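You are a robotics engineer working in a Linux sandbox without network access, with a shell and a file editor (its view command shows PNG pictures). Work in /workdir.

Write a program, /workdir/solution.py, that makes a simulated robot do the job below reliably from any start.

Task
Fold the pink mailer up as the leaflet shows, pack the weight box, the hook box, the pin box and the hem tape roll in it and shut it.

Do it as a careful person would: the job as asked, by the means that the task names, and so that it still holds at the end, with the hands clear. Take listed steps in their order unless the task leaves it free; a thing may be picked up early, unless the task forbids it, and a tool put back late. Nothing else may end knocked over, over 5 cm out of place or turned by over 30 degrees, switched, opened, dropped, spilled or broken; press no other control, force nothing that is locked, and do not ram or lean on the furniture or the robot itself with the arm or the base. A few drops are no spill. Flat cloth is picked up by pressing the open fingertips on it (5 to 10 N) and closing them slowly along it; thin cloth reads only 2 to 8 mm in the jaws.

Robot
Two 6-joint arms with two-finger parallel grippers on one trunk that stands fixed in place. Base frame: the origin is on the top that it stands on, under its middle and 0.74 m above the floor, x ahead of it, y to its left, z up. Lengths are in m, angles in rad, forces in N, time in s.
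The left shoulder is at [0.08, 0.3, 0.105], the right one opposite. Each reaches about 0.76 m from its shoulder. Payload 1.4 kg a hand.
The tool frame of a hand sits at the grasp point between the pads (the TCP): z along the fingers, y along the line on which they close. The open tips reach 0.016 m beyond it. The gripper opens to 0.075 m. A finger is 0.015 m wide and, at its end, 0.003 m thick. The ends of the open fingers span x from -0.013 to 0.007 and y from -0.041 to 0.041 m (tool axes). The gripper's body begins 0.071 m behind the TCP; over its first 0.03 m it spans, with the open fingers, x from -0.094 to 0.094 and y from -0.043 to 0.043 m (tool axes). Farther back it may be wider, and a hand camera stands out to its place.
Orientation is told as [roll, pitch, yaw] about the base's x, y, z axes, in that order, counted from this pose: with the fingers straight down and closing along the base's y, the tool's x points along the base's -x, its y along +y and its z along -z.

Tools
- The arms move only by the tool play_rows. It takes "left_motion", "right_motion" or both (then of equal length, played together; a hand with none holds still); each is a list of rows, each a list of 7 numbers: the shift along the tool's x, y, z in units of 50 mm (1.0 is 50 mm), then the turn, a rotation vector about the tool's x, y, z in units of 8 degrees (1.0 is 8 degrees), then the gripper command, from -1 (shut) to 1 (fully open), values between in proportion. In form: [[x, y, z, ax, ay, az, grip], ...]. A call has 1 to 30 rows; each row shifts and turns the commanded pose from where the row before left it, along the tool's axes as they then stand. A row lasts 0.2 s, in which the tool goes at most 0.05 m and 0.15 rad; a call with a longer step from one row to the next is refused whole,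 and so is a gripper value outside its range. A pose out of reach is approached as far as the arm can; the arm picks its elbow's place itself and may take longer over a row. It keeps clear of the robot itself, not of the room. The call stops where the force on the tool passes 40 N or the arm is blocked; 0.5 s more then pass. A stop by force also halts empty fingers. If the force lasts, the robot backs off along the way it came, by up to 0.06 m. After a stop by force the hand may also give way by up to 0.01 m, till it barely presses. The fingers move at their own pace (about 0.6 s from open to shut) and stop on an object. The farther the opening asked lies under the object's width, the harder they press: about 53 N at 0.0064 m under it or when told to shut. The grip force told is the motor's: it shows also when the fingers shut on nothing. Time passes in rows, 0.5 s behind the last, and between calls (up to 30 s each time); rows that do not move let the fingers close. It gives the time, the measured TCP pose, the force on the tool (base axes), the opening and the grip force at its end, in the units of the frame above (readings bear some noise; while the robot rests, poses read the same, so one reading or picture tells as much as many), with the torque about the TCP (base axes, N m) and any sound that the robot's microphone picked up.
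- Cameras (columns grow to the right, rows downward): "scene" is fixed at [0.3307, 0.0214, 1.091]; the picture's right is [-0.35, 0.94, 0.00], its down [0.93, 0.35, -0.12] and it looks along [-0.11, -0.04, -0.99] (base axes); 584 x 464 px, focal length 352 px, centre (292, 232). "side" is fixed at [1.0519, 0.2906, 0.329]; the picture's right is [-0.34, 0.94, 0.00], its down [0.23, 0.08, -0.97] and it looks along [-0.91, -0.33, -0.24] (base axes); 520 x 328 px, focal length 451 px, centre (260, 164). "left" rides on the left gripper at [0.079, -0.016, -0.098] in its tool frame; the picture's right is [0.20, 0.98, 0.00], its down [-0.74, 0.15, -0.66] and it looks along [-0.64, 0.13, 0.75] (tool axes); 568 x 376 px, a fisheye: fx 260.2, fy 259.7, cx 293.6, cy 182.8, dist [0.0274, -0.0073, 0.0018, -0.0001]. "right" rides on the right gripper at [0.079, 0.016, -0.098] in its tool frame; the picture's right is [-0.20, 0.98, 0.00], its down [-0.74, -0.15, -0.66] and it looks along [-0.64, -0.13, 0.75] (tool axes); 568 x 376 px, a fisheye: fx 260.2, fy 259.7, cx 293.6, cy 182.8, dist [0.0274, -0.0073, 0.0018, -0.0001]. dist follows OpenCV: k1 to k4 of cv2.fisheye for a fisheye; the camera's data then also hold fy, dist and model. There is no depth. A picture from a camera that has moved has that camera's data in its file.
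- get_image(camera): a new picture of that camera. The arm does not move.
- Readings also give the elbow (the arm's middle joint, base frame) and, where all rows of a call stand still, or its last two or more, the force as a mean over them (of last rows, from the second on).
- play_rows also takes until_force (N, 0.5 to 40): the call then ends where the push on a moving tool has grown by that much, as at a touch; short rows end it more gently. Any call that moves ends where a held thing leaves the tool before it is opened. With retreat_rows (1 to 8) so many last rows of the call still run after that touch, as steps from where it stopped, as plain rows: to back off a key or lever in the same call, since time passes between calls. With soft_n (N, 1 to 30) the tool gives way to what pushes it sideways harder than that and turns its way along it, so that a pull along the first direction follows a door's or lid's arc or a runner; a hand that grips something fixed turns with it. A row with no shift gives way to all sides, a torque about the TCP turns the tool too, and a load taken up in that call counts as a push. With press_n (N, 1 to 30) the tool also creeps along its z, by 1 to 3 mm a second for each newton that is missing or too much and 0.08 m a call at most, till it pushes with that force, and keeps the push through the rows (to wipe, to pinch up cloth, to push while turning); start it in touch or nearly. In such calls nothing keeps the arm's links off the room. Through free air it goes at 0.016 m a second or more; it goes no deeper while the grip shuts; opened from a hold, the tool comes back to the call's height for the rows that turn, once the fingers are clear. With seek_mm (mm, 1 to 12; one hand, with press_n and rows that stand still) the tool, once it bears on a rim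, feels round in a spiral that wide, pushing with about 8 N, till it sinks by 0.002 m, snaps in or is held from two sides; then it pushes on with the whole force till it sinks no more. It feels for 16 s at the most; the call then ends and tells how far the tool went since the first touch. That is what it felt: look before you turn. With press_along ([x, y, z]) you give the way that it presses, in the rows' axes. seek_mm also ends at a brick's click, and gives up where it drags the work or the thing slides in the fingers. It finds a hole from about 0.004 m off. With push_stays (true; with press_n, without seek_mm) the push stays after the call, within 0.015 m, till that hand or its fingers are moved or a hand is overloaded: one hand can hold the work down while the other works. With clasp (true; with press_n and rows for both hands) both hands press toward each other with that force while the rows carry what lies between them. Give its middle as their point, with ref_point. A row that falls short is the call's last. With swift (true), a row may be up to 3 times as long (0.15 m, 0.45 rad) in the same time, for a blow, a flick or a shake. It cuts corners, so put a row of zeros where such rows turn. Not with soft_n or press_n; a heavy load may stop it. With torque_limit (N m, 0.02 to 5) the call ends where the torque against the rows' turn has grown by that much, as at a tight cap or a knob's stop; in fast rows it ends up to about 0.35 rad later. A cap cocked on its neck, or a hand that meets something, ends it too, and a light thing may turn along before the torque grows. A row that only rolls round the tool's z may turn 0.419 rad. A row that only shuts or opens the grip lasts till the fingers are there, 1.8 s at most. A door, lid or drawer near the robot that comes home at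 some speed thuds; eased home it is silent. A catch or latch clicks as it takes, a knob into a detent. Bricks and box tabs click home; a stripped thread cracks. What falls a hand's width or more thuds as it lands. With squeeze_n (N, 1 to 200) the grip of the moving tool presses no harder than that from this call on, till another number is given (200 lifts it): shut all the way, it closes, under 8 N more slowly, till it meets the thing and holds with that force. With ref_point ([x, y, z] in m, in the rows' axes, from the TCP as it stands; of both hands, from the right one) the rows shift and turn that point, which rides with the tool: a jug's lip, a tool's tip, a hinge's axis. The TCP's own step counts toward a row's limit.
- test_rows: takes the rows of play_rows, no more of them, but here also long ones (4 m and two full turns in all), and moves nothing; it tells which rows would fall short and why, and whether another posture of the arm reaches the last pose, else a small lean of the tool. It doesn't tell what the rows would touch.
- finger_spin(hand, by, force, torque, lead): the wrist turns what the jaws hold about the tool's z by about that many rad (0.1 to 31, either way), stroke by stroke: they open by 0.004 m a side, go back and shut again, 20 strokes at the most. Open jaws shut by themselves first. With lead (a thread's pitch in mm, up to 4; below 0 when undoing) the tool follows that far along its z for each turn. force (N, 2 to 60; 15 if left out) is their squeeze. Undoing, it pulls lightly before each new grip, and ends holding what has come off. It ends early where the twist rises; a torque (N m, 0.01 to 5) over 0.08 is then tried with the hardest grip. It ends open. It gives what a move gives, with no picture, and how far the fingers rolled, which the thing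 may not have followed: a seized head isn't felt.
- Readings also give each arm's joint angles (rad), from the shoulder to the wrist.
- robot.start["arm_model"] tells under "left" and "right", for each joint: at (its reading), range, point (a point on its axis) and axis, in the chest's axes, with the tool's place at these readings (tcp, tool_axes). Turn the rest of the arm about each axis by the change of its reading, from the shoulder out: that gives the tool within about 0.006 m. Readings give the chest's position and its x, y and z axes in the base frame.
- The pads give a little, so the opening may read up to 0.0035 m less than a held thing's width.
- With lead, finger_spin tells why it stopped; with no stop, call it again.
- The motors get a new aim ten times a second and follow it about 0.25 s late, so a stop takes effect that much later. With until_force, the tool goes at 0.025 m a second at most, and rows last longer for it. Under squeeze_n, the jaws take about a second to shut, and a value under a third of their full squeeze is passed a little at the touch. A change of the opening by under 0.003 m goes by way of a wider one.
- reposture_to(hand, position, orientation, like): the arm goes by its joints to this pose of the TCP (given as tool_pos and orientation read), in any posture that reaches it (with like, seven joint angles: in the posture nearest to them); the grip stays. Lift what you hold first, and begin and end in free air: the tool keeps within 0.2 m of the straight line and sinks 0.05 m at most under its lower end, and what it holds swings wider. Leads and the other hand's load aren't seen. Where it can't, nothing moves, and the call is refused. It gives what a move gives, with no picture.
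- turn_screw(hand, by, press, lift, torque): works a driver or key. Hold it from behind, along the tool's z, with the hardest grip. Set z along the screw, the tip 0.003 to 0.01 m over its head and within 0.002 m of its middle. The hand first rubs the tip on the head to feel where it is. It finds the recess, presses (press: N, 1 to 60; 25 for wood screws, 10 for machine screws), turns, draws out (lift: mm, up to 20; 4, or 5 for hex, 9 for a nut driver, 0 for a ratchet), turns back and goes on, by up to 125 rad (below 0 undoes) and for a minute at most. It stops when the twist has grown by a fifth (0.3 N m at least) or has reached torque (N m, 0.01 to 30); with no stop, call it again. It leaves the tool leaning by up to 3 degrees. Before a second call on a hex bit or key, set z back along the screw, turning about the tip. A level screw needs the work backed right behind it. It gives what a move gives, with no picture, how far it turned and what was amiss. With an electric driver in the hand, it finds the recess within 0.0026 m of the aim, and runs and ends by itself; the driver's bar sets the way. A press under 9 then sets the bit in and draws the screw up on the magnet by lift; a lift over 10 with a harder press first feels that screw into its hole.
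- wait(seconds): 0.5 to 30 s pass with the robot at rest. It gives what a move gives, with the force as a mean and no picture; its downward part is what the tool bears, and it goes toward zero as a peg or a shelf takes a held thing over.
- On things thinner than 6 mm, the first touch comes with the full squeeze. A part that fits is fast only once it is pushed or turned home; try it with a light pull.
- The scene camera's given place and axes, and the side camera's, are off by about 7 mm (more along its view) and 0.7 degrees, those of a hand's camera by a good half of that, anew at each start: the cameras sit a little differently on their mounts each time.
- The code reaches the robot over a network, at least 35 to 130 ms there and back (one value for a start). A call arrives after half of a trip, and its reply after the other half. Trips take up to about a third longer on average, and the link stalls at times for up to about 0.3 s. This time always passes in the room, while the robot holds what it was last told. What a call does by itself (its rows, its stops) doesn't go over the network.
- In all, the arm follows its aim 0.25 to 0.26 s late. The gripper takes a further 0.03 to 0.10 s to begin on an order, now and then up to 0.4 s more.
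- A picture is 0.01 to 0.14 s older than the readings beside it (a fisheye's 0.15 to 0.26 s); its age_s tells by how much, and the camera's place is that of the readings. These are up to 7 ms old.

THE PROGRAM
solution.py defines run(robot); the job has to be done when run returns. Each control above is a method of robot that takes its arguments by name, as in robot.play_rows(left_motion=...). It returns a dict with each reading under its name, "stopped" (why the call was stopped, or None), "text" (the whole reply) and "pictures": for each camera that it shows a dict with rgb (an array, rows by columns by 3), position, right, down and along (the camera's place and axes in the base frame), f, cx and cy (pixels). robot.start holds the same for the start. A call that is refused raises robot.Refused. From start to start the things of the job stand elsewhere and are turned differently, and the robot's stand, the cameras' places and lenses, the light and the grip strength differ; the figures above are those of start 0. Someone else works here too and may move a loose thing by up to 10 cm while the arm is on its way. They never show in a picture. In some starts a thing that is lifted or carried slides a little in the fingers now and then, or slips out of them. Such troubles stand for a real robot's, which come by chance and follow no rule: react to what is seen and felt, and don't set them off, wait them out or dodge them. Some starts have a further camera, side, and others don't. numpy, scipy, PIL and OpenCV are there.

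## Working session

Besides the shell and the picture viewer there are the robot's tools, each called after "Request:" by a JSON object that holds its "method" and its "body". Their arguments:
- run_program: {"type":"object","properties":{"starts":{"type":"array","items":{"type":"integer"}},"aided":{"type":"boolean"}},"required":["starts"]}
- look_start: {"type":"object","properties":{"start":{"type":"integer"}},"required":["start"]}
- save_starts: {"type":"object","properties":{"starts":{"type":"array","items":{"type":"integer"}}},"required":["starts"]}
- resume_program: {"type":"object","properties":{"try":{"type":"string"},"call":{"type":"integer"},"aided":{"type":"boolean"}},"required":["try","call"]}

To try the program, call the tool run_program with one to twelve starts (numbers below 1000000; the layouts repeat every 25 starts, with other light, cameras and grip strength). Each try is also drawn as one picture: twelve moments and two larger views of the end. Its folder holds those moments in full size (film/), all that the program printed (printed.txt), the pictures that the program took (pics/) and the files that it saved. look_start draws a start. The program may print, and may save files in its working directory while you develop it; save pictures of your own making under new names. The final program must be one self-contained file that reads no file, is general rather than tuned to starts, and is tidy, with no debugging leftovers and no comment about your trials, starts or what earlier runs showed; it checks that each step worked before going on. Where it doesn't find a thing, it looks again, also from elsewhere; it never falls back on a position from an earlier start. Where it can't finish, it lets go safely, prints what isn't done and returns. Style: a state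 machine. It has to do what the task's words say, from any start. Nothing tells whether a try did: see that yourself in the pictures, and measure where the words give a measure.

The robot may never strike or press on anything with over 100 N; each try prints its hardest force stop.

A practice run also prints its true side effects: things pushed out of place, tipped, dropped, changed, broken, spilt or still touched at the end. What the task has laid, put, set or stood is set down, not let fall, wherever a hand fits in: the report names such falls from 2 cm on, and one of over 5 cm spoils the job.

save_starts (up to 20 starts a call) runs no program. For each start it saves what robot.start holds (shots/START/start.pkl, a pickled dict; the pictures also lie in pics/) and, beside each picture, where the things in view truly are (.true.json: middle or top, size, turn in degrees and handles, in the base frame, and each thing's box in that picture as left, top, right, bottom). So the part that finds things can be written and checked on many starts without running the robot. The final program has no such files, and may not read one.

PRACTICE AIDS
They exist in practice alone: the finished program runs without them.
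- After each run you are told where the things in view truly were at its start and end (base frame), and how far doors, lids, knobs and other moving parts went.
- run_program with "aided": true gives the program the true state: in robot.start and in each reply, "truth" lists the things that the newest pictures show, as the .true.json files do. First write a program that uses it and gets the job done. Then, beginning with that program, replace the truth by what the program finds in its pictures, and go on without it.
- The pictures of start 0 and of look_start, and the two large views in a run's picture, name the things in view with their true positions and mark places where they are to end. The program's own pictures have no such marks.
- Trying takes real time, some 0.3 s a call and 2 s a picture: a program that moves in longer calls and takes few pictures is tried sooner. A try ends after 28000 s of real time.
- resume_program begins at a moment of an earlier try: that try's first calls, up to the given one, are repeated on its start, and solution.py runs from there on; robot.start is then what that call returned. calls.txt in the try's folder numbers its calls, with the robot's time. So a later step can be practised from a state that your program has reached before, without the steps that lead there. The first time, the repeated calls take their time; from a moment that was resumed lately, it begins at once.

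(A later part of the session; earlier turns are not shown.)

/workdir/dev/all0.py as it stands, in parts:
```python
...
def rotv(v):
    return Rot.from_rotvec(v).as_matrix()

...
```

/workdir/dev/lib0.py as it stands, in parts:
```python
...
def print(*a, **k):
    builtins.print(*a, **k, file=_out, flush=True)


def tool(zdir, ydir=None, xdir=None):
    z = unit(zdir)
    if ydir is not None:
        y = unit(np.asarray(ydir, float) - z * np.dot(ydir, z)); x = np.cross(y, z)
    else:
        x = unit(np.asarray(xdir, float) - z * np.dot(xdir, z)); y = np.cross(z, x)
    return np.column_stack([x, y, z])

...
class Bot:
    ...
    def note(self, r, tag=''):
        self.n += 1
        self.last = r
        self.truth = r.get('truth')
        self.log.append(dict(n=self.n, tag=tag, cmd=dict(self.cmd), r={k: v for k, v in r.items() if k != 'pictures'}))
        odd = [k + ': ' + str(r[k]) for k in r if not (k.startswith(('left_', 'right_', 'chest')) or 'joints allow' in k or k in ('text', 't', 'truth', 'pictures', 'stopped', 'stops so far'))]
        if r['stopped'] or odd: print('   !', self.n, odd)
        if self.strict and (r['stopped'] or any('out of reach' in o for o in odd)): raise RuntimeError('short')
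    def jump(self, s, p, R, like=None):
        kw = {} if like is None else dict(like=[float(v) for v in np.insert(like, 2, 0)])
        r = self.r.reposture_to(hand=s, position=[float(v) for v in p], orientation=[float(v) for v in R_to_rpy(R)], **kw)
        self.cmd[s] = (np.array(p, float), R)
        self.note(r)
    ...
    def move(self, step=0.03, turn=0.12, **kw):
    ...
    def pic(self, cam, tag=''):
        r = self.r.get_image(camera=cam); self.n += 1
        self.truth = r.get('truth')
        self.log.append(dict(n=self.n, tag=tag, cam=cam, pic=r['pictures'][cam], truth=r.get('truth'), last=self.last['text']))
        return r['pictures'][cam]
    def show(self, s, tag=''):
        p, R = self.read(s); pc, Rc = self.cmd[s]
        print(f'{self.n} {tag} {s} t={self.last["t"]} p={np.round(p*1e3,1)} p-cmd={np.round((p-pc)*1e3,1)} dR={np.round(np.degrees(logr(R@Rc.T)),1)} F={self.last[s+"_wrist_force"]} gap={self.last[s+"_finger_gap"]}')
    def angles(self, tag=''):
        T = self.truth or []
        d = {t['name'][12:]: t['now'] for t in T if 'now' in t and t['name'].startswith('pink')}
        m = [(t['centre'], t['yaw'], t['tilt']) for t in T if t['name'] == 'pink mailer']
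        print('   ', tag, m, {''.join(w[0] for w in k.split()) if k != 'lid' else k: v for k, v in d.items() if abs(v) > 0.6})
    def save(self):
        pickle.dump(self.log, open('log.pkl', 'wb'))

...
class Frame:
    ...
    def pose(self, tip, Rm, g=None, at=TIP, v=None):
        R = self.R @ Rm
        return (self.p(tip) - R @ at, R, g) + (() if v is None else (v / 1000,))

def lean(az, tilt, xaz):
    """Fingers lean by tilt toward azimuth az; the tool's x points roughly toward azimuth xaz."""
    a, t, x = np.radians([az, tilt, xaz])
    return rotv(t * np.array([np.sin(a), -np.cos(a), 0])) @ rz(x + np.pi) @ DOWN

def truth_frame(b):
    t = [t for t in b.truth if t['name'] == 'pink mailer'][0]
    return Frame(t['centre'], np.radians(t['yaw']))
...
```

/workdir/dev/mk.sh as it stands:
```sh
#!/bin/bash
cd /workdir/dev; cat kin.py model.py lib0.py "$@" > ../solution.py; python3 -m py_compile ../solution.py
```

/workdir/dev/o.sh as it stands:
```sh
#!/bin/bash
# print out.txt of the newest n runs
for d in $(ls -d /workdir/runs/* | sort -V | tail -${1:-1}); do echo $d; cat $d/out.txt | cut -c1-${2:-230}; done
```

```bash
cd /workdir/dev; ./o.sh 1
```

```text
/workdir/runs/015_start4
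     [([0.277, -0.001, 0.002], 45.0, 0)] {}
     [([0.277, -0.001, 0.002], 45.0, 0)] {}
    grip [([0.276, 0.003, 0.003], 46.0, 1)] {'fw': 15.8, 'row': 0.8, 'rbe': 0.8}
8  right t=15.8 p=[355.9 -65.6  31.4] p-cmd=[-0.7  3.1  9.7] dR=[3.4 1.5 0.5] F=[2.6, -1.2, 0.7] gap=0.0025
[0.41, 0.13, -0.06]    hold 30 [([0.266, 0.01, 0.007], 46.0, 3)] {'fw': 18.5, 'row': 1.1, 'rbe': 1.2}
    open [([0.266, 0.011, 0.002], 46.0, 0)] {'fw': 3.9, 'rbe': 1.1}
    free [([0.266, 0.011, 0.002], 46.0, 0)] {'fw': 3.9, 'rbe': 1.1, 'rlw': 1.1}
    later [([0.266, 0.011, 0.002], 46.0, 0)] {'fw': 3.9, 'rbe': 1.1, 'rlw': 1.1}
15  right t=26.0 p=[340.8 -40.4  46.9] p-cmd=[ 1.5  7.8 12.9] dR=[4.  0.9 0.9] F=[2.4, -0.5, 3.1] gap=0.0025
[0.37, 0.19, 0.09]    hold 50 [([0.245, 0.026, 0.002], 50.0, 0)] {'fw': 37.8, 'rfe': 1.2, 'lfe': 1.0, 'rbe': 0.8}
    open [([0.238, 0.031, 0.002], 50.0, 0)] {'fw': 14.4, 'rfe': 1.1, 'lfe': 0.9, 'rbe': 0.8}
    free [([0.238, 0.031, 0.002], 50.0, 0)] {'fw': 14.4, 'lfe': 0.9, 'rfe': 1.1, 'rbe': 0.8}
    later [([0.238, 0.031, 0.002], 50.0, 0)] {'fw': 14.4, 'lfe': 0.9, 'rfe': 1.1, 'rbe': 0.8}
22  right t=38.4 p=[299.4   2.5  68.6] p-cmd=[-2.2 13.9 25.3] dR=[5.4 1.3 0.6] F=[0.8, -3.2, 10.9] gap=0.0025
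[0.2, 0.47, 0.13]    hold 75 [([0.222, 0.046, 0.002], 50.0, 0)] {'fw': 65.6, 'rfe': 1.1, 'lfe': 0.9}
    open [([0.209, 0.057, 0.002], 50.0, 0)] {'fw': 29.2, 'rfe': 1.0, 'lfe': 0.9}
    free [([0.209, 0.057, 0.002], 50.0, 0)] {'fw': 29.2, 'rfe': 1.0, 'lfe': 0.9, 'rbe': 0.8}
    later [([0.209, 0.057, 0.002], 50.0, 0)] {'fw': 29.2, 'rfe': 1.0, 'lfe': 0.9, 'rbe': 0.8}
29  right t=52.1 p=[254.4  43.6  68.1] p-cmd=[-2.8 16.2 23.9] dR=[ 5.7 -0.   0.3] F=[-2.6, -2.9, 9.4] gap=0.0025
[-0.07, 0.34, -0.09]    hold 100 [([0.205, 0.069, 0.002], 48.0, 0)] {'fw': 94.2, 'rfe': 1.0, 'lfe': 0.9}
    open [([0.189, 0.081, 0.002], 49.0, 0)] {'fw': 44.6, 'rfe': 1.0, 'lfe': 0.9}
    free [([0.189, 0.081, 0.002], 49.0, 0)] {'fw': 44.6, 'lfe': 0.9, 'rfe': 1.0}
    later [([0.189, 0.081, 0.002], 49.0, 0)] {'fw': 44.6, 'lfe': 0.9, 'rfe': 1.0}
36  right t=67.7 p=[219.6  79.9  54.7] p-cmd=[-0.7 15.  20.7] dR=[ 4.6 -1.8  0.7] F=[-2.7, -1.1, 7.1] gap=0.0025
[-0.05, 0.13, -0.06]    hold 130 [([0.198, 0.087, 0.002], 46.0, 0)] {'fw': 127.4, 'rfe': 0.7, 'lfe': 0.7, 'rbe': 1.1}
    open [([0.191, 0.092, 0.002], 46.0, 0)] {'fw': 80.4, 'rfe': 0.7}
    free [([0.184, 0.094, 0.002], 45.0, 0)] {'fw': 63.0, 'rfe': 0.7, 'rbe': 1.1}
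    later [([0.184, 0.094, 0.002], 45.0, 0)] {'fw': 63.0, 'rfe': 0.7, 'rbe': 1.1}
43  right t=83.2 p=[207.1  92.3  46.7] p-cmd=[ 0.3  9.2 25. ] dR=[ 3.7 -0.6  0.9] F=[-0.2, -2.3, 7.7] gap=0.0028
[0.37, 0.87, -0.05]    hold 150 [([0.198, 0.094, 0.005], 42.0, 3)] {'fw': 142.0, 'rfe': -7.6, 'bw': 2.8, 'lfe': -7.6, 'rbe': 1.1}
    open [([0.19, 0.101, 0.002], 43.0, 0)] {'fw': 74.9, 'rbe': 1.0}
   ik right 3 [1.64 1.08 0.83 1.54 2.69 0.72] 0.015
   ! 45 ['right hand out of reach, approached as far as the arm can: row 2 (row 2: the arm would meet the other arm; short by 0.017 m and 0.0 rad)']
```

```bash
cd /workdir/dev; ls -l --time-style=full-iso ../runs/015_start4 | head -5
cat > e7.py <<'E'
def run(robot):
    b=Bot(robot); b.truth=robot.start['truth']
    try:
        F=truth_frame(b); c0=F.c.copy()
        if c0[0]<0.1:
            R=lean(-80,10,100)
            b.jump('left',*F.pose([60,20,60],R)[:2]); b.move(left=[F.pose([60,20,16],R,-1),F.pose([60,20,-5],R,-1,v=3),F.pose([90,-65,-5],R,v=8)]); b.show('left'); b.angles(); b.pic('scene'); b.pic('side')
            return
        R=lean(20,10,200)
        b.jump('right',*F.pose([0,40,60],R)[:2]); b.move(right=[F.pose([0,40,16],R,-1),F.pose([0,40,-5],R,-1,v=3),F.pose([0,-65,-5],R,v=8),F.pose([0,-55,40],R,v=10)]); b.angles()
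        F=truth_frame(b)
        ga=np.radians(45)
        R0=tool([np.sin(ga),np.cos(ga),0],xdir=[-1,0,0])
        def P(th,r,g=None,v=None,dz=0,to=None):
            Rx=rotv([-np.radians(th),0,0]); Ro=Rx if to is None else rotv([-np.radians(to),0,0])
            return F.pose(np.array([50,-64,1.5+dz])+Rx@np.array([0,-r,0]),Ro@R0,g,v=v)
        b.move(right=[P(60,100,0.2),P(30,100),P(0,100,to=32)]); b.move(right=[P(0,45,v=10,to=32)]); b.angles()
        b.move(right=[P(15,40,-1,to=32,v=3)]); b.angles('grip')
        for dz in (20,50,90):
            b.move(right=[P(25,35,-1,dz=dz,v=6)]); b.show('right'); b.angles('lift %d'%dz)
        b.pic('side'); b.pic('scene')
        b.move(right=[P(25,35,-1,dz=0,v=6)]); b.angles('down')
        for An,w in [(90,0),(90,0),(90,15)]:
            b.move(right=[P(a,35,dz=2) for a in np.linspace(45,An,6)]); b.angles('hold')
            if w: b.note(robot.wait(seconds=w)); b.angles('held')
            b.move(right=[P(a,35,dz=2) for a in np.linspace(An,45,6)]); b.angles('back'); b.move(right=[P(45,35,0.3)]); b.angles('open'); b.move(right=[P(45,35,-1)])
    finally:
        b.save()
E
./mk.sh e7.py
```

```text
total 2224
-rw-r--r-- 1 agent agent     867 1970-01-01 00:00:00.000000000 +0000 calls.txt
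drwxr-xr-x 2 agent agent    4096 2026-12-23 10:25:51.673051074 +0000 film
-rw-r--r-- 1 agent agent 1379907 1970-01-01 00:00:00.000000000 +0000 film.png
-rw-r--r-- 1 agent agent  863738 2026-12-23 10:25:25.966120107 +0000 log.pkl
```

Request:
{"method": "run_program", "body": {"starts": [0,6], "aided": true}}

```text
start 0: the program crashed; ended at 3 s after 2 calls; force stops 0; side effects: none; picture: runs/016_start0/film.png
truly, at the start (base frame, m): pink mailer middle [0.092, -0.106, 0.002], turned 45.0 degrees; weight box middle [0.339, 0.238, 0.014], turned -42.0 degrees; pink mailer inside top [0.089, -0.103, 0.003], turned 45.0 degrees; hook box middle [0.41, 0.164, 0.015], turned -49.0 degrees; pin box middle [0.395, 0.292, 0.014], turned -44.0 degrees; hem tape roll middle [0.466, 0.219, 0.015], turned -46.0 degrees; notions order tray middle [0.402, 0.228, 0.005], turned -46.0 degrees; bobbin cover middle [0.481, 0.403, 0.018], turned 45.0 degrees; thread guide post middle [0.431, 0.445, 0.027], turned 45.0 degrees; bobbin case middle [0.544, 0.332, 0.007], turned 45.0 degrees; pin rack middle [0.484, 0.442, 0.009], turned 45.0 degrees; spool felt middle [0.528, 0.45, 0.015], turned 45.0 degrees; spool pin middle [0.481, 0.495, 0.051], turned 45.0 degrees; wound bobbin middle [0.594, 0.382, 0.006], turned 45.0 degrees; hem guide middle [0.629, 0.31, 0.008], turned 45.0 degrees; pink mailer right front ear middle [0.247, -0.086, 0.002], turned to -0.0 degrees (shut 90.0, open 0.0)
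truly, at the end (base frame, m): pink mailer middle [0.092, -0.106, 0.002], turned 45.0 degrees; weight box middle [0.339, 0.238, 0.014], turned -42.0 degrees; pink mailer inside top [0.089, -0.103, 0.003], turned 45.0 degrees; hook box middle [0.41, 0.164, 0.015], turned -49.0 degrees; pin box middle [0.395, 0.292, 0.014], turned -44.0 degrees; hem tape roll middle [0.466, 0.219, 0.015], turned -46.0 degrees; pink mailer right outer wall middle [0.185, -0.013, 0.002], turned to 0.0 degrees (shut 90.0, open 0.0); pink mailer back wall middle [0.024, -0.038, 0.002], turned to -0.0 degrees (shut 90.0, open 0.0); pink mailer right back ear middle [0.112, 0.049, 0.002], turned to 0.0 degrees (shut 90.0, open 0.0); pink mailer right wall top middle [0.21, 0.012, 0.002], turned to 0.0 degrees (shut 90.0, open 0.0); pink mailer front wall middle [0.16, -0.174, 0.002], turned to 0.0 degrees (shut 90.0, open 0.0); pink mailer right front ear middle [0.247, -0.086, 0.002], turned to -0.0 degrees (shut 90.0, open 0.0); pink mailer right inner wall middle [0.235, 0.037, 0.002], turned to 0.0 degrees (shut 90.0, open 0.0); pink mailer lid middle [-0.043, 0.029, 0.002], turned to 0.0 degrees (shut 90.0, open 0.0); pink mailer right lid wing middle [0.034, 0.109, 0.002], turned to 0.0 degrees (shut 90.0, open 0.0); pink mailer left outer wall middle [-0.001, -0.199, 0.002], turned to 0.0 degrees (shut 90.0, open 0.0)
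truly, parts that move: pink mailer right front ear turns from 90 (shut) to 0 (open) degrees: -0 at the start, -0 to -0 on the way, -0 at the end; pink mailer right outer wall turns from 90 (shut) to 0 (open) degrees: 0 at the start, 0 to 0 on the way, 0 at the end; pink mailer back wall turns from 90 (shut) to 0 (open) degrees: -0 at the start, -0 to -0 on the way, -0 at the end; pink mailer right back ear turns from 90 (shut) to 0 (open) degrees: 0 at the start, 0 to 0 on the way, 0 at the end; pink mailer right wall top turns from 90 (shut) to 0 (open) degrees: 0 at the start, 0 to 0 on the way, 0 at the end; pink mailer front wall turns from 90 (shut) to 0 (open) degrees: 0 at the start, 0 to 0 on the way, 0 at the end; pink mailer right inner wall turns from 90 (shut) to 0 (open) degrees: 0 at the start, 0 to 0 on the way, 0 at the end; pink mailer lid turns from 90 (shut) to 0 (open) degrees: 0 at the start, 0 to 0 on the way, 0 at the end
Traceback (most recent call last):
  File "solution.py", line 180, in run
    b.jump('left',*F.pose([60,20,60],R)[:2]); b.move(left=[F.pose([60,20,16],R,-1),F.pose([60,20,-5],R,-1,v=3),F.pose([90,-65,-5],R,v=8)]); b.show('left'); b.angles(); b.pic('scene'); b.pic('side')
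                                              ~~~~~~^^^^^^^^^^^^^^^^^^^^^^^^^^^^^^^^^^^^^^^^^^^^^^^^^^^^^^^^^^^^^^^^^^^^^^^^^^^^^^^^^^^^^^
  File "solution.py", line 133, in move
    self.note(self.r.play_rows(**args, **kw))
    ~~~~~~~~~^^^^^^^^^^^^^^^^^^^^^^^^^^^^^^^^
  File "solution.py", line 98, in note
    if self.strict and (r['stopped'] or any('out of reach' in o for o in odd)): raise RuntimeError('short')
                                                                                ^^^^^^^^^^^^^^^^^^^^^^^^^^^
RuntimeError: short

start 6: the program ran to its end; ended at 65 s after 24 calls; force stops 0; side effects: hem mailer front is still touched; picture: runs/016_start6/film.png
truly, at the start (base frame, m): pink mailer middle [0.163, -0.035, 0.002], turned 45.0 degrees; weight box middle [0.377, 0.382, 0.014], turned -78.0 degrees; pink mailer inside top [0.16, -0.033, 0.003], turned 45.0 degrees; hook box middle [0.391, 0.281, 0.015], turned -85.0 degrees; pin box middle [0.454, 0.393, 0.014], turned -80.0 degrees; hem tape roll middle [0.469, 0.292, 0.015], turned -82.0 degrees; notions order tray middle [0.422, 0.337, 0.005], turned -82.0 degrees; pink mailer right inner wall middle [0.306, 0.108, 0.002], turned to 0.0 degrees (shut 90.0, open 0.0); bobbin cover middle [0.552, 0.474, 0.018], turned 45.0 degrees; thread guide post middle [0.502, 0.516, 0.027], turned 45.0 degrees; bobbin case middle [0.615, 0.403, 0.007], turned 45.0 degrees; pink mailer right wall top middle [0.281, 0.083, 0.002], turned to 0.0 degrees (shut 90.0, open 0.0); pink mailer front wall middle [0.231, -0.103, 0.002], turned to 0.0 degrees (shut 90.0, open 0.0); pin rack middle [0.555, 0.513, 0.009], turned 45.0 degrees; pink mailer left front ear middle [0.143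, -0.19, 0.002], turned to -0.0 degrees (shut 90.0, open 0.0); pink mailer right outer wall middle [0.255, 0.057, 0.002], turned to 0.0 degrees (shut 90.0, open 0.0)
truly, at the end (base frame, m): pink mailer middle [0.21, -0.058, 0.002], turned 46.0 degrees; weight box middle [0.377, 0.382, 0.014], turned -78.0 degrees; pink mailer inside top [0.207, -0.055, 0.004], turned 46.0 degrees; hook box middle [0.391, 0.281, 0.015], turned -85.0 degrees; pin box middle [0.454, 0.393, 0.014], turned -80.0 degrees; hem tape roll middle [0.469, 0.292, 0.015], turned -82.0 degrees; pink mailer front wall middle [0.273, -0.118, 0.025], turned to 44.6 degrees (shut 90.0, open 0.0); pink mailer right front ear middle [0.358, -0.029, 0.023], turned to 0.3 degrees (shut 90.0, open 0.0); notions order tray middle [0.422, 0.337, 0.005], turned -82.0 degrees; pink mailer right outer wall middle [0.301, 0.036, 0.002], turned to 0.6 degrees (shut 90.0, open 0.0); pink mailer left front ear middle [0.186, -0.206, 0.025], turned to 0.1 degrees (shut 90.0, open 0.0); pink mailer right wall top middle [0.326, 0.062, 0.002], turned to 0.1 degrees (shut 90.0, open 0.0); pink mailer left outer wall middle [0.119, -0.152, 0.002], turned to -1.3 degrees (shut 90.0, open 0.0); pink mailer back wall middle [0.141, 0.01, 0.002], turned to -0.1 degrees (shut 90.0, open 0.0); pink mailer right inner wall middle [0.351, 0.088, 0.002], turned to -0.0 degrees (shut 90.0, open 0.0); pink mailer left wall top middle [0.094, -0.178, 0.002], turned to 0.9 degrees (shut 90.0, open 0.0)
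truly, parts that move: pink mailer right inner wall turns from 90 (shut) to 0 (open) degrees: 0 at the start, -0.1 to 0 on the way, -0 at the end; pink mailer right wall top turns from 90 (shut) to 0 (open) degrees: 0 at the start, -0.1 to 0.1 on the way, 0.1 at the end; pink mailer front wall turns from 90 (shut) to 0 (open) degrees: 0 at the start, 0 to 87.2 on the way, 44.6 at the end; pink mailer left front ear turns from 90 (shut) to 0 (open) degrees: -0 at the start, -0 to 0.1 on the way, 0.1 at the end; pink mailer right outer wall turns from 90 (shut) to 0 (open) degrees: 0 at the start, 0 to 1.1 on the way, 0.6 at the end; pink mailer back wall turns from 90 (shut) to 0 (open) degrees: -0 at the start, -0.1 to 3.5 on the way, -0.1 at the end; pink mailer left outer wall turns from 90 (shut) to 0 (open) degrees: 0 at the start, -21.3 to 0 on the way, -1.3 at the end; pink mailer left back ear turns from 90 (shut) to 0 (open) degrees: 0 at the start, 0 to 0 on the way, 0 at the end
```

```bash
cd /workdir/dev; ./o.sh 2
```

```text
/workdir/runs/016_start0
   ! 2 ["left hand out of reach, approached as far as the arm can: row 2 (row 2: the arm would meet the robot's body; short by 0.015 m and 0.0 rad)"]
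/workdir/runs/016_start6
     [([0.205, -0.068, 0.002], 45.0, 0)] {}
     [([0.205, -0.068, 0.002], 45.0, 0)] {}
    grip [([0.197, -0.061, 0.002], 47.0, 0)] {'fw': 23.8}
6  right t=16.6 p=[ 304.4 -115.6   38.3] p-cmd=[-0.   0.1 -1.9] dR=[ 0.5  0.4 -0.1] F=[2.1, -0.8, 0.0] gap=0.0024
    lift 20 [([0.188, -0.059, 0.009], 46.0, 4)] {'fw': 19.2, 'row': 1.1, 'bw': 2.8, 'rbe': 1.4}
7  right t=18.2 p=[ 301.7 -115.8   64.8] p-cmd=[-2.7 -0.1 -5.4] dR=[ 0.5  1.1 -0. ] F=[-0.7, 0.8, -1.3] gap=0.0024
    lift 50 [([0.186, -0.06, 0.028], 46.0, 9)] {'fw': 13.9, 'row': 0.7, 'low': -6.8, 'bw': 3.5, 'rbe': 1.3}
8  right t=20.2 p=[ 301.8 -116.7   98.1] p-cmd=[ -2.6  -1.  -12.1] dR=[-0.2 -1.   0.4] F=[-1.4, 0.9, -4.7] gap=0.0024
    lift 90 [([0.187, -0.062, 0.054], 47.0, 12)] {'fw': 14.2, 'low': -21.3, 'bw': 1.3, 'rbe': 1.3}
    down [([0.19, -0.056, 0.003], 46.0, 1)] {'fw': 22.5, 'row': 0.9, 'low': -2.5, 'rbe': 1.3}
    hold [([0.196, -0.046, 0.002], 46.0, 0)] {'fw': 82.4, 'rbe': 1.1}
    back [([0.196, -0.056, 0.002], 48.0, 0)] {'fw': 43.7, 'rbe': 1.1}
    open [([0.196, -0.056, 0.003], 48.0, 1)] {'fw': 40.5, 'low': -2.1, 'rbe': 1.1}
    hold [([0.205, -0.051, 0.002], 47.0, 0)] {'fw': 85.9, 'rbe': 1.0}
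    back [([0.206, -0.056, 0.002], 47.0, 0)] {'fw': 44.7, 'low': -0.9, 'rbe': 1.0}
    open [([0.206, -0.056, 0.003], 47.0, 1)] {'fw': 43.6, 'low': -2.1, 'rbe': 1.0}
    hold [([0.21, -0.053, 0.002], 46.0, 0)] {'fw': 87.1, 'low': -0.7, 'rbe': 1.0}
    held [([0.21, -0.053, 0.002], 46.0, 0)] {'fw': 87.2, 'rbe': 1.0}
    back [([0.21, -0.058, 0.002], 46.0, 0)] {'fw': 45.5, 'rbe': 1.0}
    open [([0.21, -0.058, 0.003], 46.0, 1)] {'fw': 45.5, 'low': -2.5, 'lwt': 0.9}
```

```bash
cd /workdir; ls runs/016_start6/pics runs/016_start6/film; python3 dev/mont.py pics/a.png 2 1.5 runs/016_start6/pics/*side.png runs/016_start6/pics/*scene.png; cat dev/mont.py
```

```text
runs/016_start6/film:
00_0s.png
01_8s.png
02_13s.png
03_20s.png
04_20s.png
05_27s.png
06_33s.png
07_38s.png
08_44s.png
09_59s.png
10_65s.png
11_65s.png

runs/016_start6/pics:
000_left.json
000_left.png
000_right.json
000_right.png
000_scene.json
000_scene.png
000_side.json
000_side.png
012_side.json
012_side.png
013_scene.json
013_scene.png
import sys,cv2,numpy as np,glob,os
# usage: mont.py out cols scale files...
out,cols,sc=sys.argv[1],int(sys.argv[2]),float(sys.argv[3])
ims=[]
for f in sys.argv[4:]:
    im=cv2.imread(f); im=cv2.resize(im,None,fx=sc,fy=sc,interpolation=cv2.INTER_CUBIC if sc>1 else cv2.INTER_AREA)
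    cv2.putText(im,os.path.basename(f)[:-4],(5,18),0,0.55,(0,255,255),2); ims.append(im)
h=max(i.shape[0] for i in ims); w=max(i.shape[1] for i in ims)
ims=[cv2.copyMakeBorder(i,0,h-i.shape[0],0,w-i.shape[1],0) for i in ims]
while len(ims)%cols: ims.append(np.zeros((h,w,3),np.uint8))
cv2.imwrite(out,np.vstack([np.hstack(ims[k:k+cols]) for k in range(0,len(ims),cols)]))
```

View /workdir/pics/a.png

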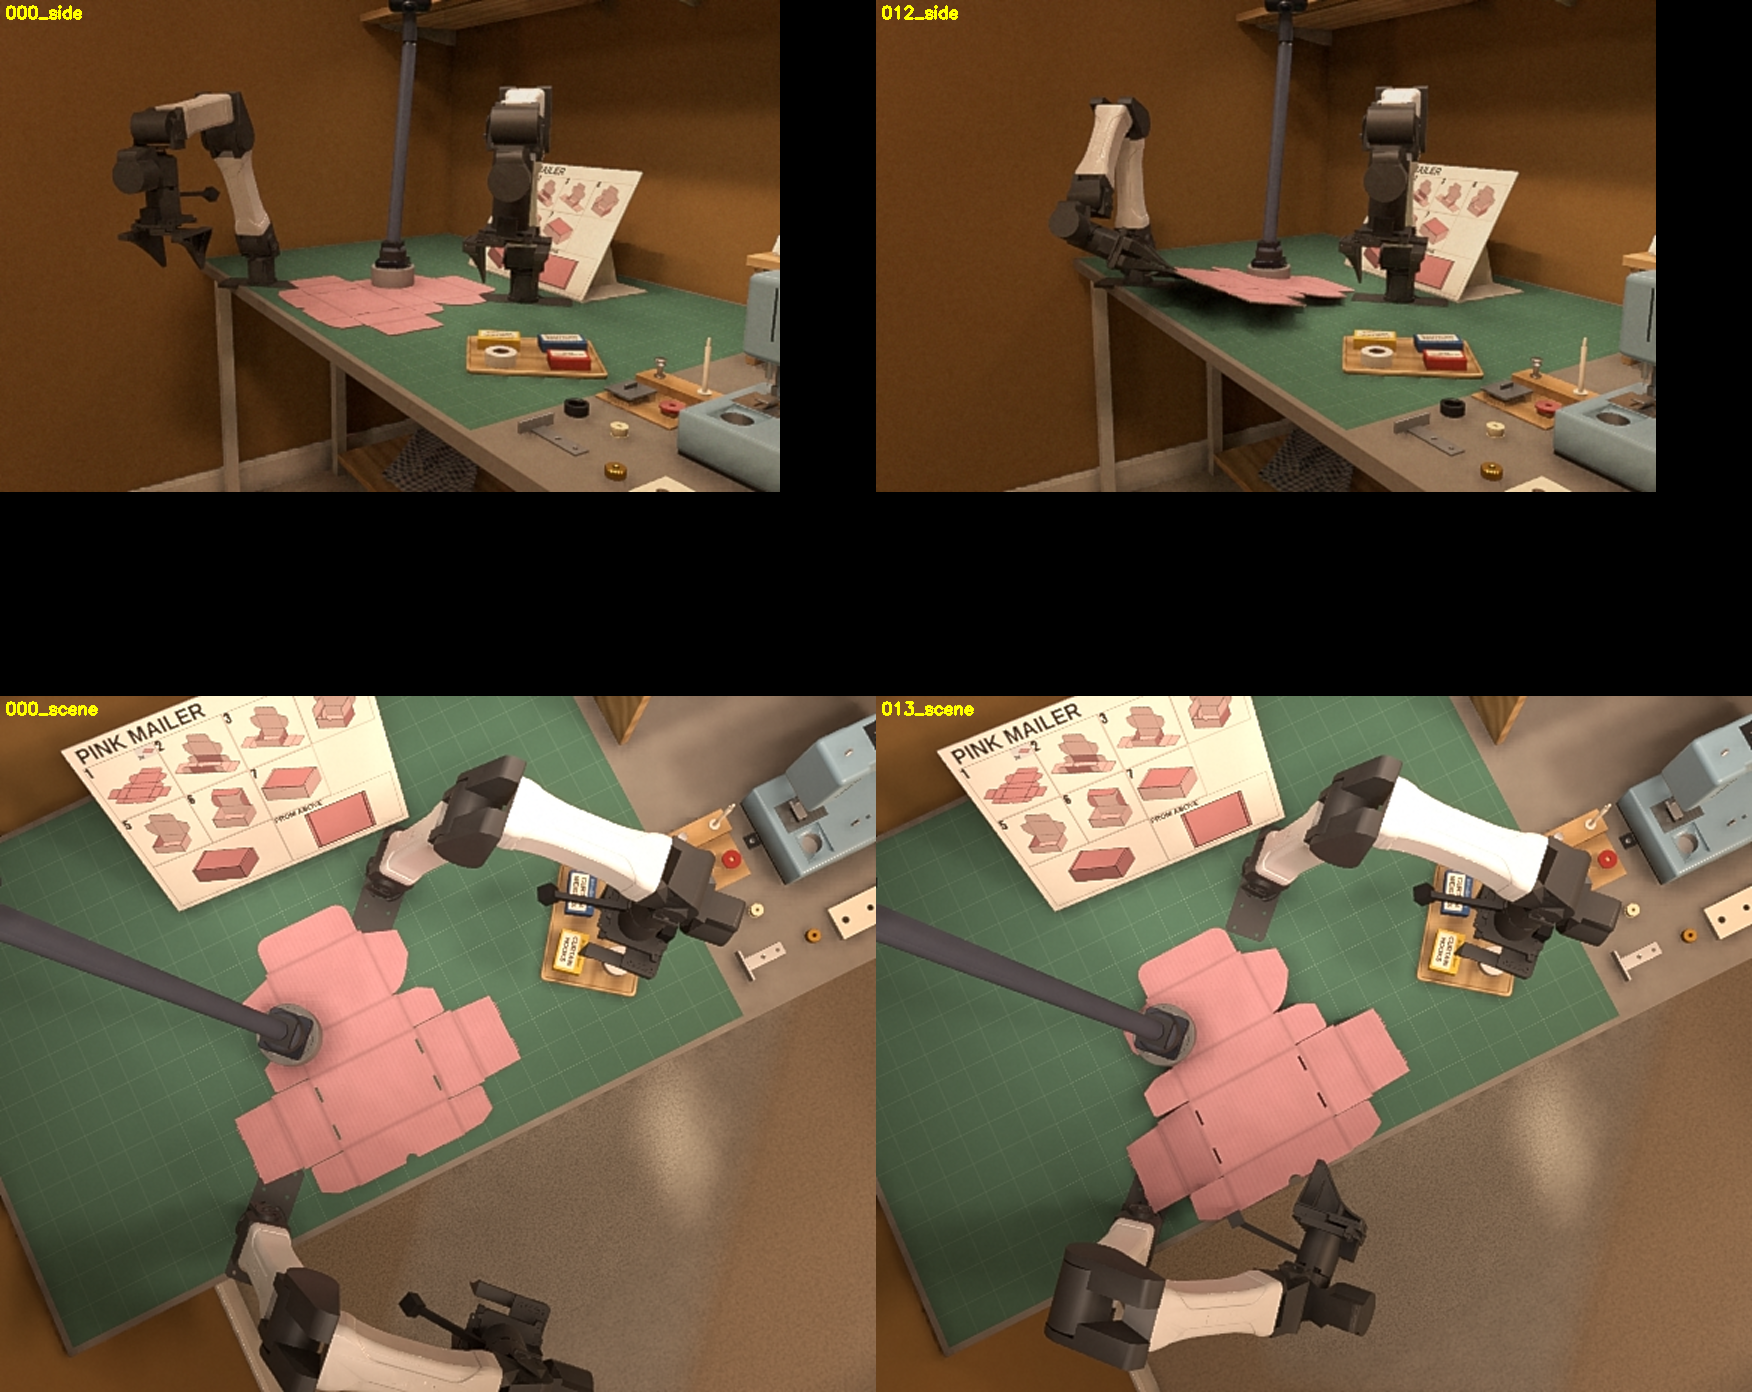

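```bash
cd /workdir/dev; cat ../runs/016_start6/calls.txt | head -14; cat > e8.py <<'E'
def run(robot):
    b=Bot(robot); b.truth=robot.start['truth']; b.strict=False
    try:
        b.grip['right']=-1
        p,R=b.cmd['right']
        ex=np.array([.707,.707,0])
        b.move(right=[(p+ex*.045,R,-1,.006)]); b.angles()
        for dz,a in ((.06,8),(.10,16),(.14,24)):
            b.move(right=[(p+ex*.045+[0,0,dz],rotv(ex*np.radians(a))@R,-1,.008)]); b.show('right'); b.angles()
        b.pic('side'); print([(t['name'],t['centre'],t.get('now')) for t in b.truth if 'lid' in t['name'] or 'back wall' in t['name']])
    finally:
        b.save()
E
./mk.sh e8.py
```

```text
1 1.7 s reposture_to
2 7.9 s play_rows
3 11.5 s play_rows
4 13.3 s play_rows
5 14.9 s play_rows
6 16.6 s play_rows
7 18.2 s play_rows
8 20.2 s play_rows
9 20.3 s get_image
10 20.4 s get_image
11 24.0 s play_rows
12 27.4 s play_rows
13 30.3 s play_rows
14 31.6 s play_rows
```

Request:
{"method": "resume_program", "body": {"try": "016_start6", "call": 8, "aided": true}}

```text
start 6: the program ran to its end; ended at 28 s after 5 calls; force stops 0; side effects: hem mailer front is still touched; hem mailer left dust is still touched; picture: runs/017_start6/film.png
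truly, at the start (base frame, m): pink mailer middle [0.163, -0.035, 0.002], turned 45.0 degrees; weight box middle [0.377, 0.382, 0.014], turned -78.0 degrees; pink mailer inside top [0.16, -0.033, 0.003], turned 45.0 degrees; hook box middle [0.391, 0.281, 0.015], turned -85.0 degrees; pin box middle [0.454, 0.393, 0.014], turned -80.0 degrees; hem tape roll middle [0.469, 0.292, 0.015], turned -82.0 degrees; notions order tray middle [0.422, 0.337, 0.005], turned -82.0 degrees; pink mailer right inner wall middle [0.306, 0.108, 0.002], turned to 0.0 degrees (shut 90.0, open 0.0); bobbin cover middle [0.552, 0.474, 0.018], turned 45.0 degrees; thread guide post middle [0.502, 0.516, 0.027], turned 45.0 degrees; bobbin case middle [0.615, 0.403, 0.007], turned 45.0 degrees; pink mailer right wall top middle [0.281, 0.083, 0.002], turned to 0.0 degrees (shut 90.0, open 0.0); pink mailer front wall middle [0.231, -0.103, 0.002], turned to 0.0 degrees (shut 90.0, open 0.0); pin rack middle [0.555, 0.513, 0.009], turned 45.0 degrees; pink mailer left front ear middle [0.143, -0.19, 0.002], turned to -0.0 degrees (shut 90.0, open 0.0); pink mailer right outer wall middle [0.255, 0.057, 0.002], turned to 0.0 degrees (shut 90.0, open 0.0)
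truly, at the end (base frame, m): pink mailer middle [0.244, -0.017, 0.198], turned 43.0 degrees; weight box middle [0.377, 0.382, 0.014], turned -78.0 degrees; pink mailer inside top [0.241, -0.013, 0.197], turned 43.0 degrees; hook box middle [0.391, 0.281, 0.015], turned -85.0 degrees; pin box middle [0.454, 0.393, 0.014], turned -80.0 degrees; hem tape roll middle [0.469, 0.292, 0.015], turned -82.0 degrees; pink mailer front wall middle [0.3, -0.081, 0.238], turned to -26.5 degrees (shut 90.0, open 0.0); pink mailer right front ear middle [0.389, 0.005, 0.249], turned to 0.3 degrees (shut 90.0, open 0.0); notions order tray middle [0.422, 0.337, 0.005], turned -82.0 degrees; pink mailer right outer wall middle [0.339, 0.073, 0.21], turned to 0.4 degrees (shut 90.0, open 0.0); pink mailer left front ear middle [0.21, -0.165, 0.227], turned to 0.1 degrees (shut 90.0, open 0.0); pink mailer right wall top middle [0.365, 0.098, 0.213], turned to 0.1 degrees (shut 90.0, open 0.0); pink mailer right inner wall middle [0.39, 0.122, 0.217], turned to -0.0 degrees (shut 90.0, open 0.0); pink mailer right back ear middle [0.284, 0.128, 0.154], turned to 1.1 degrees (shut 90.0, open 0.0); pink mailer right lid wing middle [0.227, 0.178, 0.091], turned to 1.2 degrees (shut 90.0, open 0.0); pink mailer left outer wall middle [0.151, -0.107, 0.183], turned to -6.2 degrees (shut 90.0, open 0.0)
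truly, parts that move: pink mailer right inner wall turns from 90 (shut) to 0 (open) degrees: 0 at the start, -0.1 to 0 on the way, -0 at the end; pink mailer right wall top turns from 90 (shut) to 0 (open) degrees: 0 at the start, -0.1 to 0.1 on the way, 0.1 at the end; pink mailer front wall turns from 90 (shut) to 0 (open) degrees: 0 at the start, -26.5 to 23.8 on the way, -26.5 at the end; pink mailer left front ear turns from 90 (shut) to 0 (open) degrees: -0 at the start, -0 to 0.1 on the way, 0.1 at the end; pink mailer right outer wall turns from 90 (shut) to 0 (open) degrees: 0 at the start, 0 to 1.1 on the way, 0.4 at the end; pink mailer back wall turns from 90 (shut) to 0 (open) degrees: -0 at the start, -0 to 3.5 on the way, 1.6 at the end; pink mailer left outer wall turns from 90 (shut) to 0 (open) degrees: 0 at the start, -21.3 to 0 on the way, -6.2 at the end; pink mailer left back ear turns from 90 (shut) to 0 (open) degrees: 0 at the start, 0 to 0 on the way, 0 at the end
```

```bash
cd /workdir/dev; ./o.sh 1 400; ls ../runs/017*/pics
```

```text
/workdir/runs/017_start6
     [([0.219, -0.03, 0.061], 47.0, 15)] {'fw': 10.1, 'low': -14.5, 'bw': 3.1, 'rbe': 1.2}
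2  right t=24.7 p=[342.  -81.5 155.2] p-cmd=[ 8.4  3.6 -3. ] dR=[-1.4 -3.2 -0.4] F=[0.8, 0.3, -2.9] gap=0.0025
     [([0.231, -0.026, 0.098], 46.0, 27)] {'fw': -4.5, 'low': -14.7, 'bw': 3.0, 'rbe': 1.2}
3  right t=26.3 p=[344.4 -80.7 197.8] p-cmd=[10.8  4.4 -0.4] dR=[-1.2 -5.  -1. ] F=[0.8, -0.3, -3.3] gap=0.0025
     [([0.237, -0.023, 0.139], 46.0, 34)] {'fw': -18.0, 'low': -6.0, 'rbe': 1.2, 'bw': 1.6}
4  right t=28.1 p=[348.7 -80.7 247.1] p-cmd=[15.1  4.4  8.9] dR=[ 0.3 -5.7 -3. ] F=[1.7, 1.0, -1.7] gap=0.0025
     [([0.244, -0.017, 0.198], 43.0, 34)] {'fw': -26.4, 'rbe': 1.1, 'rlw': 1.2, 'low': -6.2}
[('pink mailer right lid wing', [0.227, 0.178, 0.091], 1.2)]
018_side.json
018_side.png
```

View /workdir/runs/017_start6/pics/018_side.png

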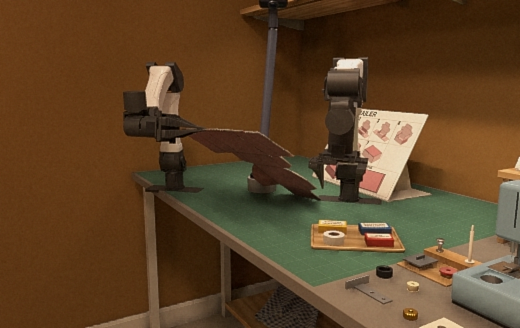

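```bash
cd /workdir/dev
cat > geo.py <<'E'
import numpy as np
def rect(x0,x1,y0,y1): return np.array([[x0,y0],[x1,y0],[x1,y1],[x0,y1]],float)
def blank():
    P=[rect(-98,98,-64,64),rect(-95,95,-128.5,-64),rect(-95,95,64,129),rect(-87,87,129,254),rect(-87,87,254,311)]
    for s in (1,-1):
        P+= [rect(98*s,236*s,-64,64),rect(95*s,152*s,-126,-66),rect(95*s,152*s,66,126),rect(87*s,137*s,135,250)]
    return P
E
cat > map.py <<'E'
import json,glob,cv2,numpy as np,sys
from geo import *
def load(n):
    D={}
    for f in glob.glob(f'../shots/{n}/pics/*.true.json'):
        d=json.load(open(f))
        for t in (d if isinstance(d,list) else d['things']): D[t['name']]=t
    return D
S=330
def px(p): p=np.atleast_2d(p); return np.c_[ (0.62-p[:,1])*S, (0.7-p[:,0])*S].astype(np.int32)
def place(P,c,yaw):
    a=np.radians(yaw); return P@np.array([[np.cos(a),np.sin(a)],[-np.sin(a),np.cos(a)]])+c[:2]
if __name__=='__main__':
  cx,cy,cyaw=map(float,sys.argv[1:4]); ims=[]
  for n in range(25):
    D=load(n); im=np.full((int(.95*S),int(1.08*S),3),255,np.uint8); m=D['pink mailer']
    cv2.polylines(im,[px(place(np.array([[-1,-.178],[1,-.178]]),m['centre'],m['yaw']))],0,(0,128,0),1)
    for P in blank():
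        cv2.polylines(im,[px(place(P/1e3,m['centre'],m['yaw']))],1,(220,200,255),1)
        cv2.polylines(im,[px(place(P/1e3,[cx,cy],cyaw))],1,(0,0,255),1)
    for k,t in D.items():
        if k.startswith('pink') or 'size' not in t: continue
        w,h=t['size'][:2]; cv2.polylines(im,[px(place(rect(-w/2,w/2,-h/2,h/2),t['centre'],t['yaw']))],1,(255,0,0),1)
    for c in ([0,0],[.06,.3],[.06,-.3]): cv2.circle(im,tuple(int(v) for v in px(c)[0]),int(.035*S),(0,0,0),-1)
    cv2.putText(im,str(n),(5,20),0,.7,(0,0,0),2); im[0]=0; im[:,0]=0; ims.append(im)
    t=D['notions order tray']; print(n,m['centre'][:2],t['centre'][:2],t['yaw'],end=' | ')
  cv2.imwrite('../pics/a.png',np.vstack([np.hstack(ims[k:k+5]) for k in range(0,25,5)]))
E
python3 map.py .19 -.08 -90
```

```text
0 [0.092, -0.106] [0.402, 0.228] -46.0 | 1 [0.127, -0.071] [0.368, 0.313] 60.0 | 2 [0.233, 0.035] [0.382, 0.416] 131.0 | 3 [0.092, -0.106] [0.356, 0.274] 99.0 | 4 [0.233, 0.035] [0.529, 0.265] -141.0 | 5 [0.092, -0.106] [0.417, 0.231] -128.0 | 6 [0.163, -0.035] [0.422, 0.337] -82.0 | 7 [0.233, 0.035] [0.377, 0.419] -58.0 | 8 [0.127, -0.141] [0.324, 0.191] 145.0 | 9 [0.092, -0.106] [0.365, 0.154] 109.0 | 10 [0.163, -0.035] [0.348, 0.382] -123.0 | 11 [0.14, 0.09] [0.121, 0.525] 92.0 | 12 [0.092, -0.106] [0.402, 0.207] 173.0 | 13 [0.163, -0.035] [0.372, 0.283] 124.0 | 14 [0.233, 0.035] [0.396, 0.414] 20.0 | 15 [0.163, -0.035] [0.384, 0.344] -35.0 | 16 [0.14, 0.09] [0.181, 0.581] -176.0 | 17 [0.092, -0.106] [0.347, 0.241] -132.0 | 18 [0.092, -0.106] [0.408, 0.16] -30.0 | 19 [0.163, -0.035] [0.356, 0.296] 125.0 | 20 [0.233, 0.035] [0.392, 0.38] -48.0 | 21 [0.163, -0.035] [0.438, 0.253] 42.0 | 22 [0.233, 0.035] [0.445, 0.47] 62.0 | 23 [0.163, -0.035] [0.395, 0.386] -26.0 | 24 [0.163, -0.035] [0.368, 0.347] -136.0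 | 
```

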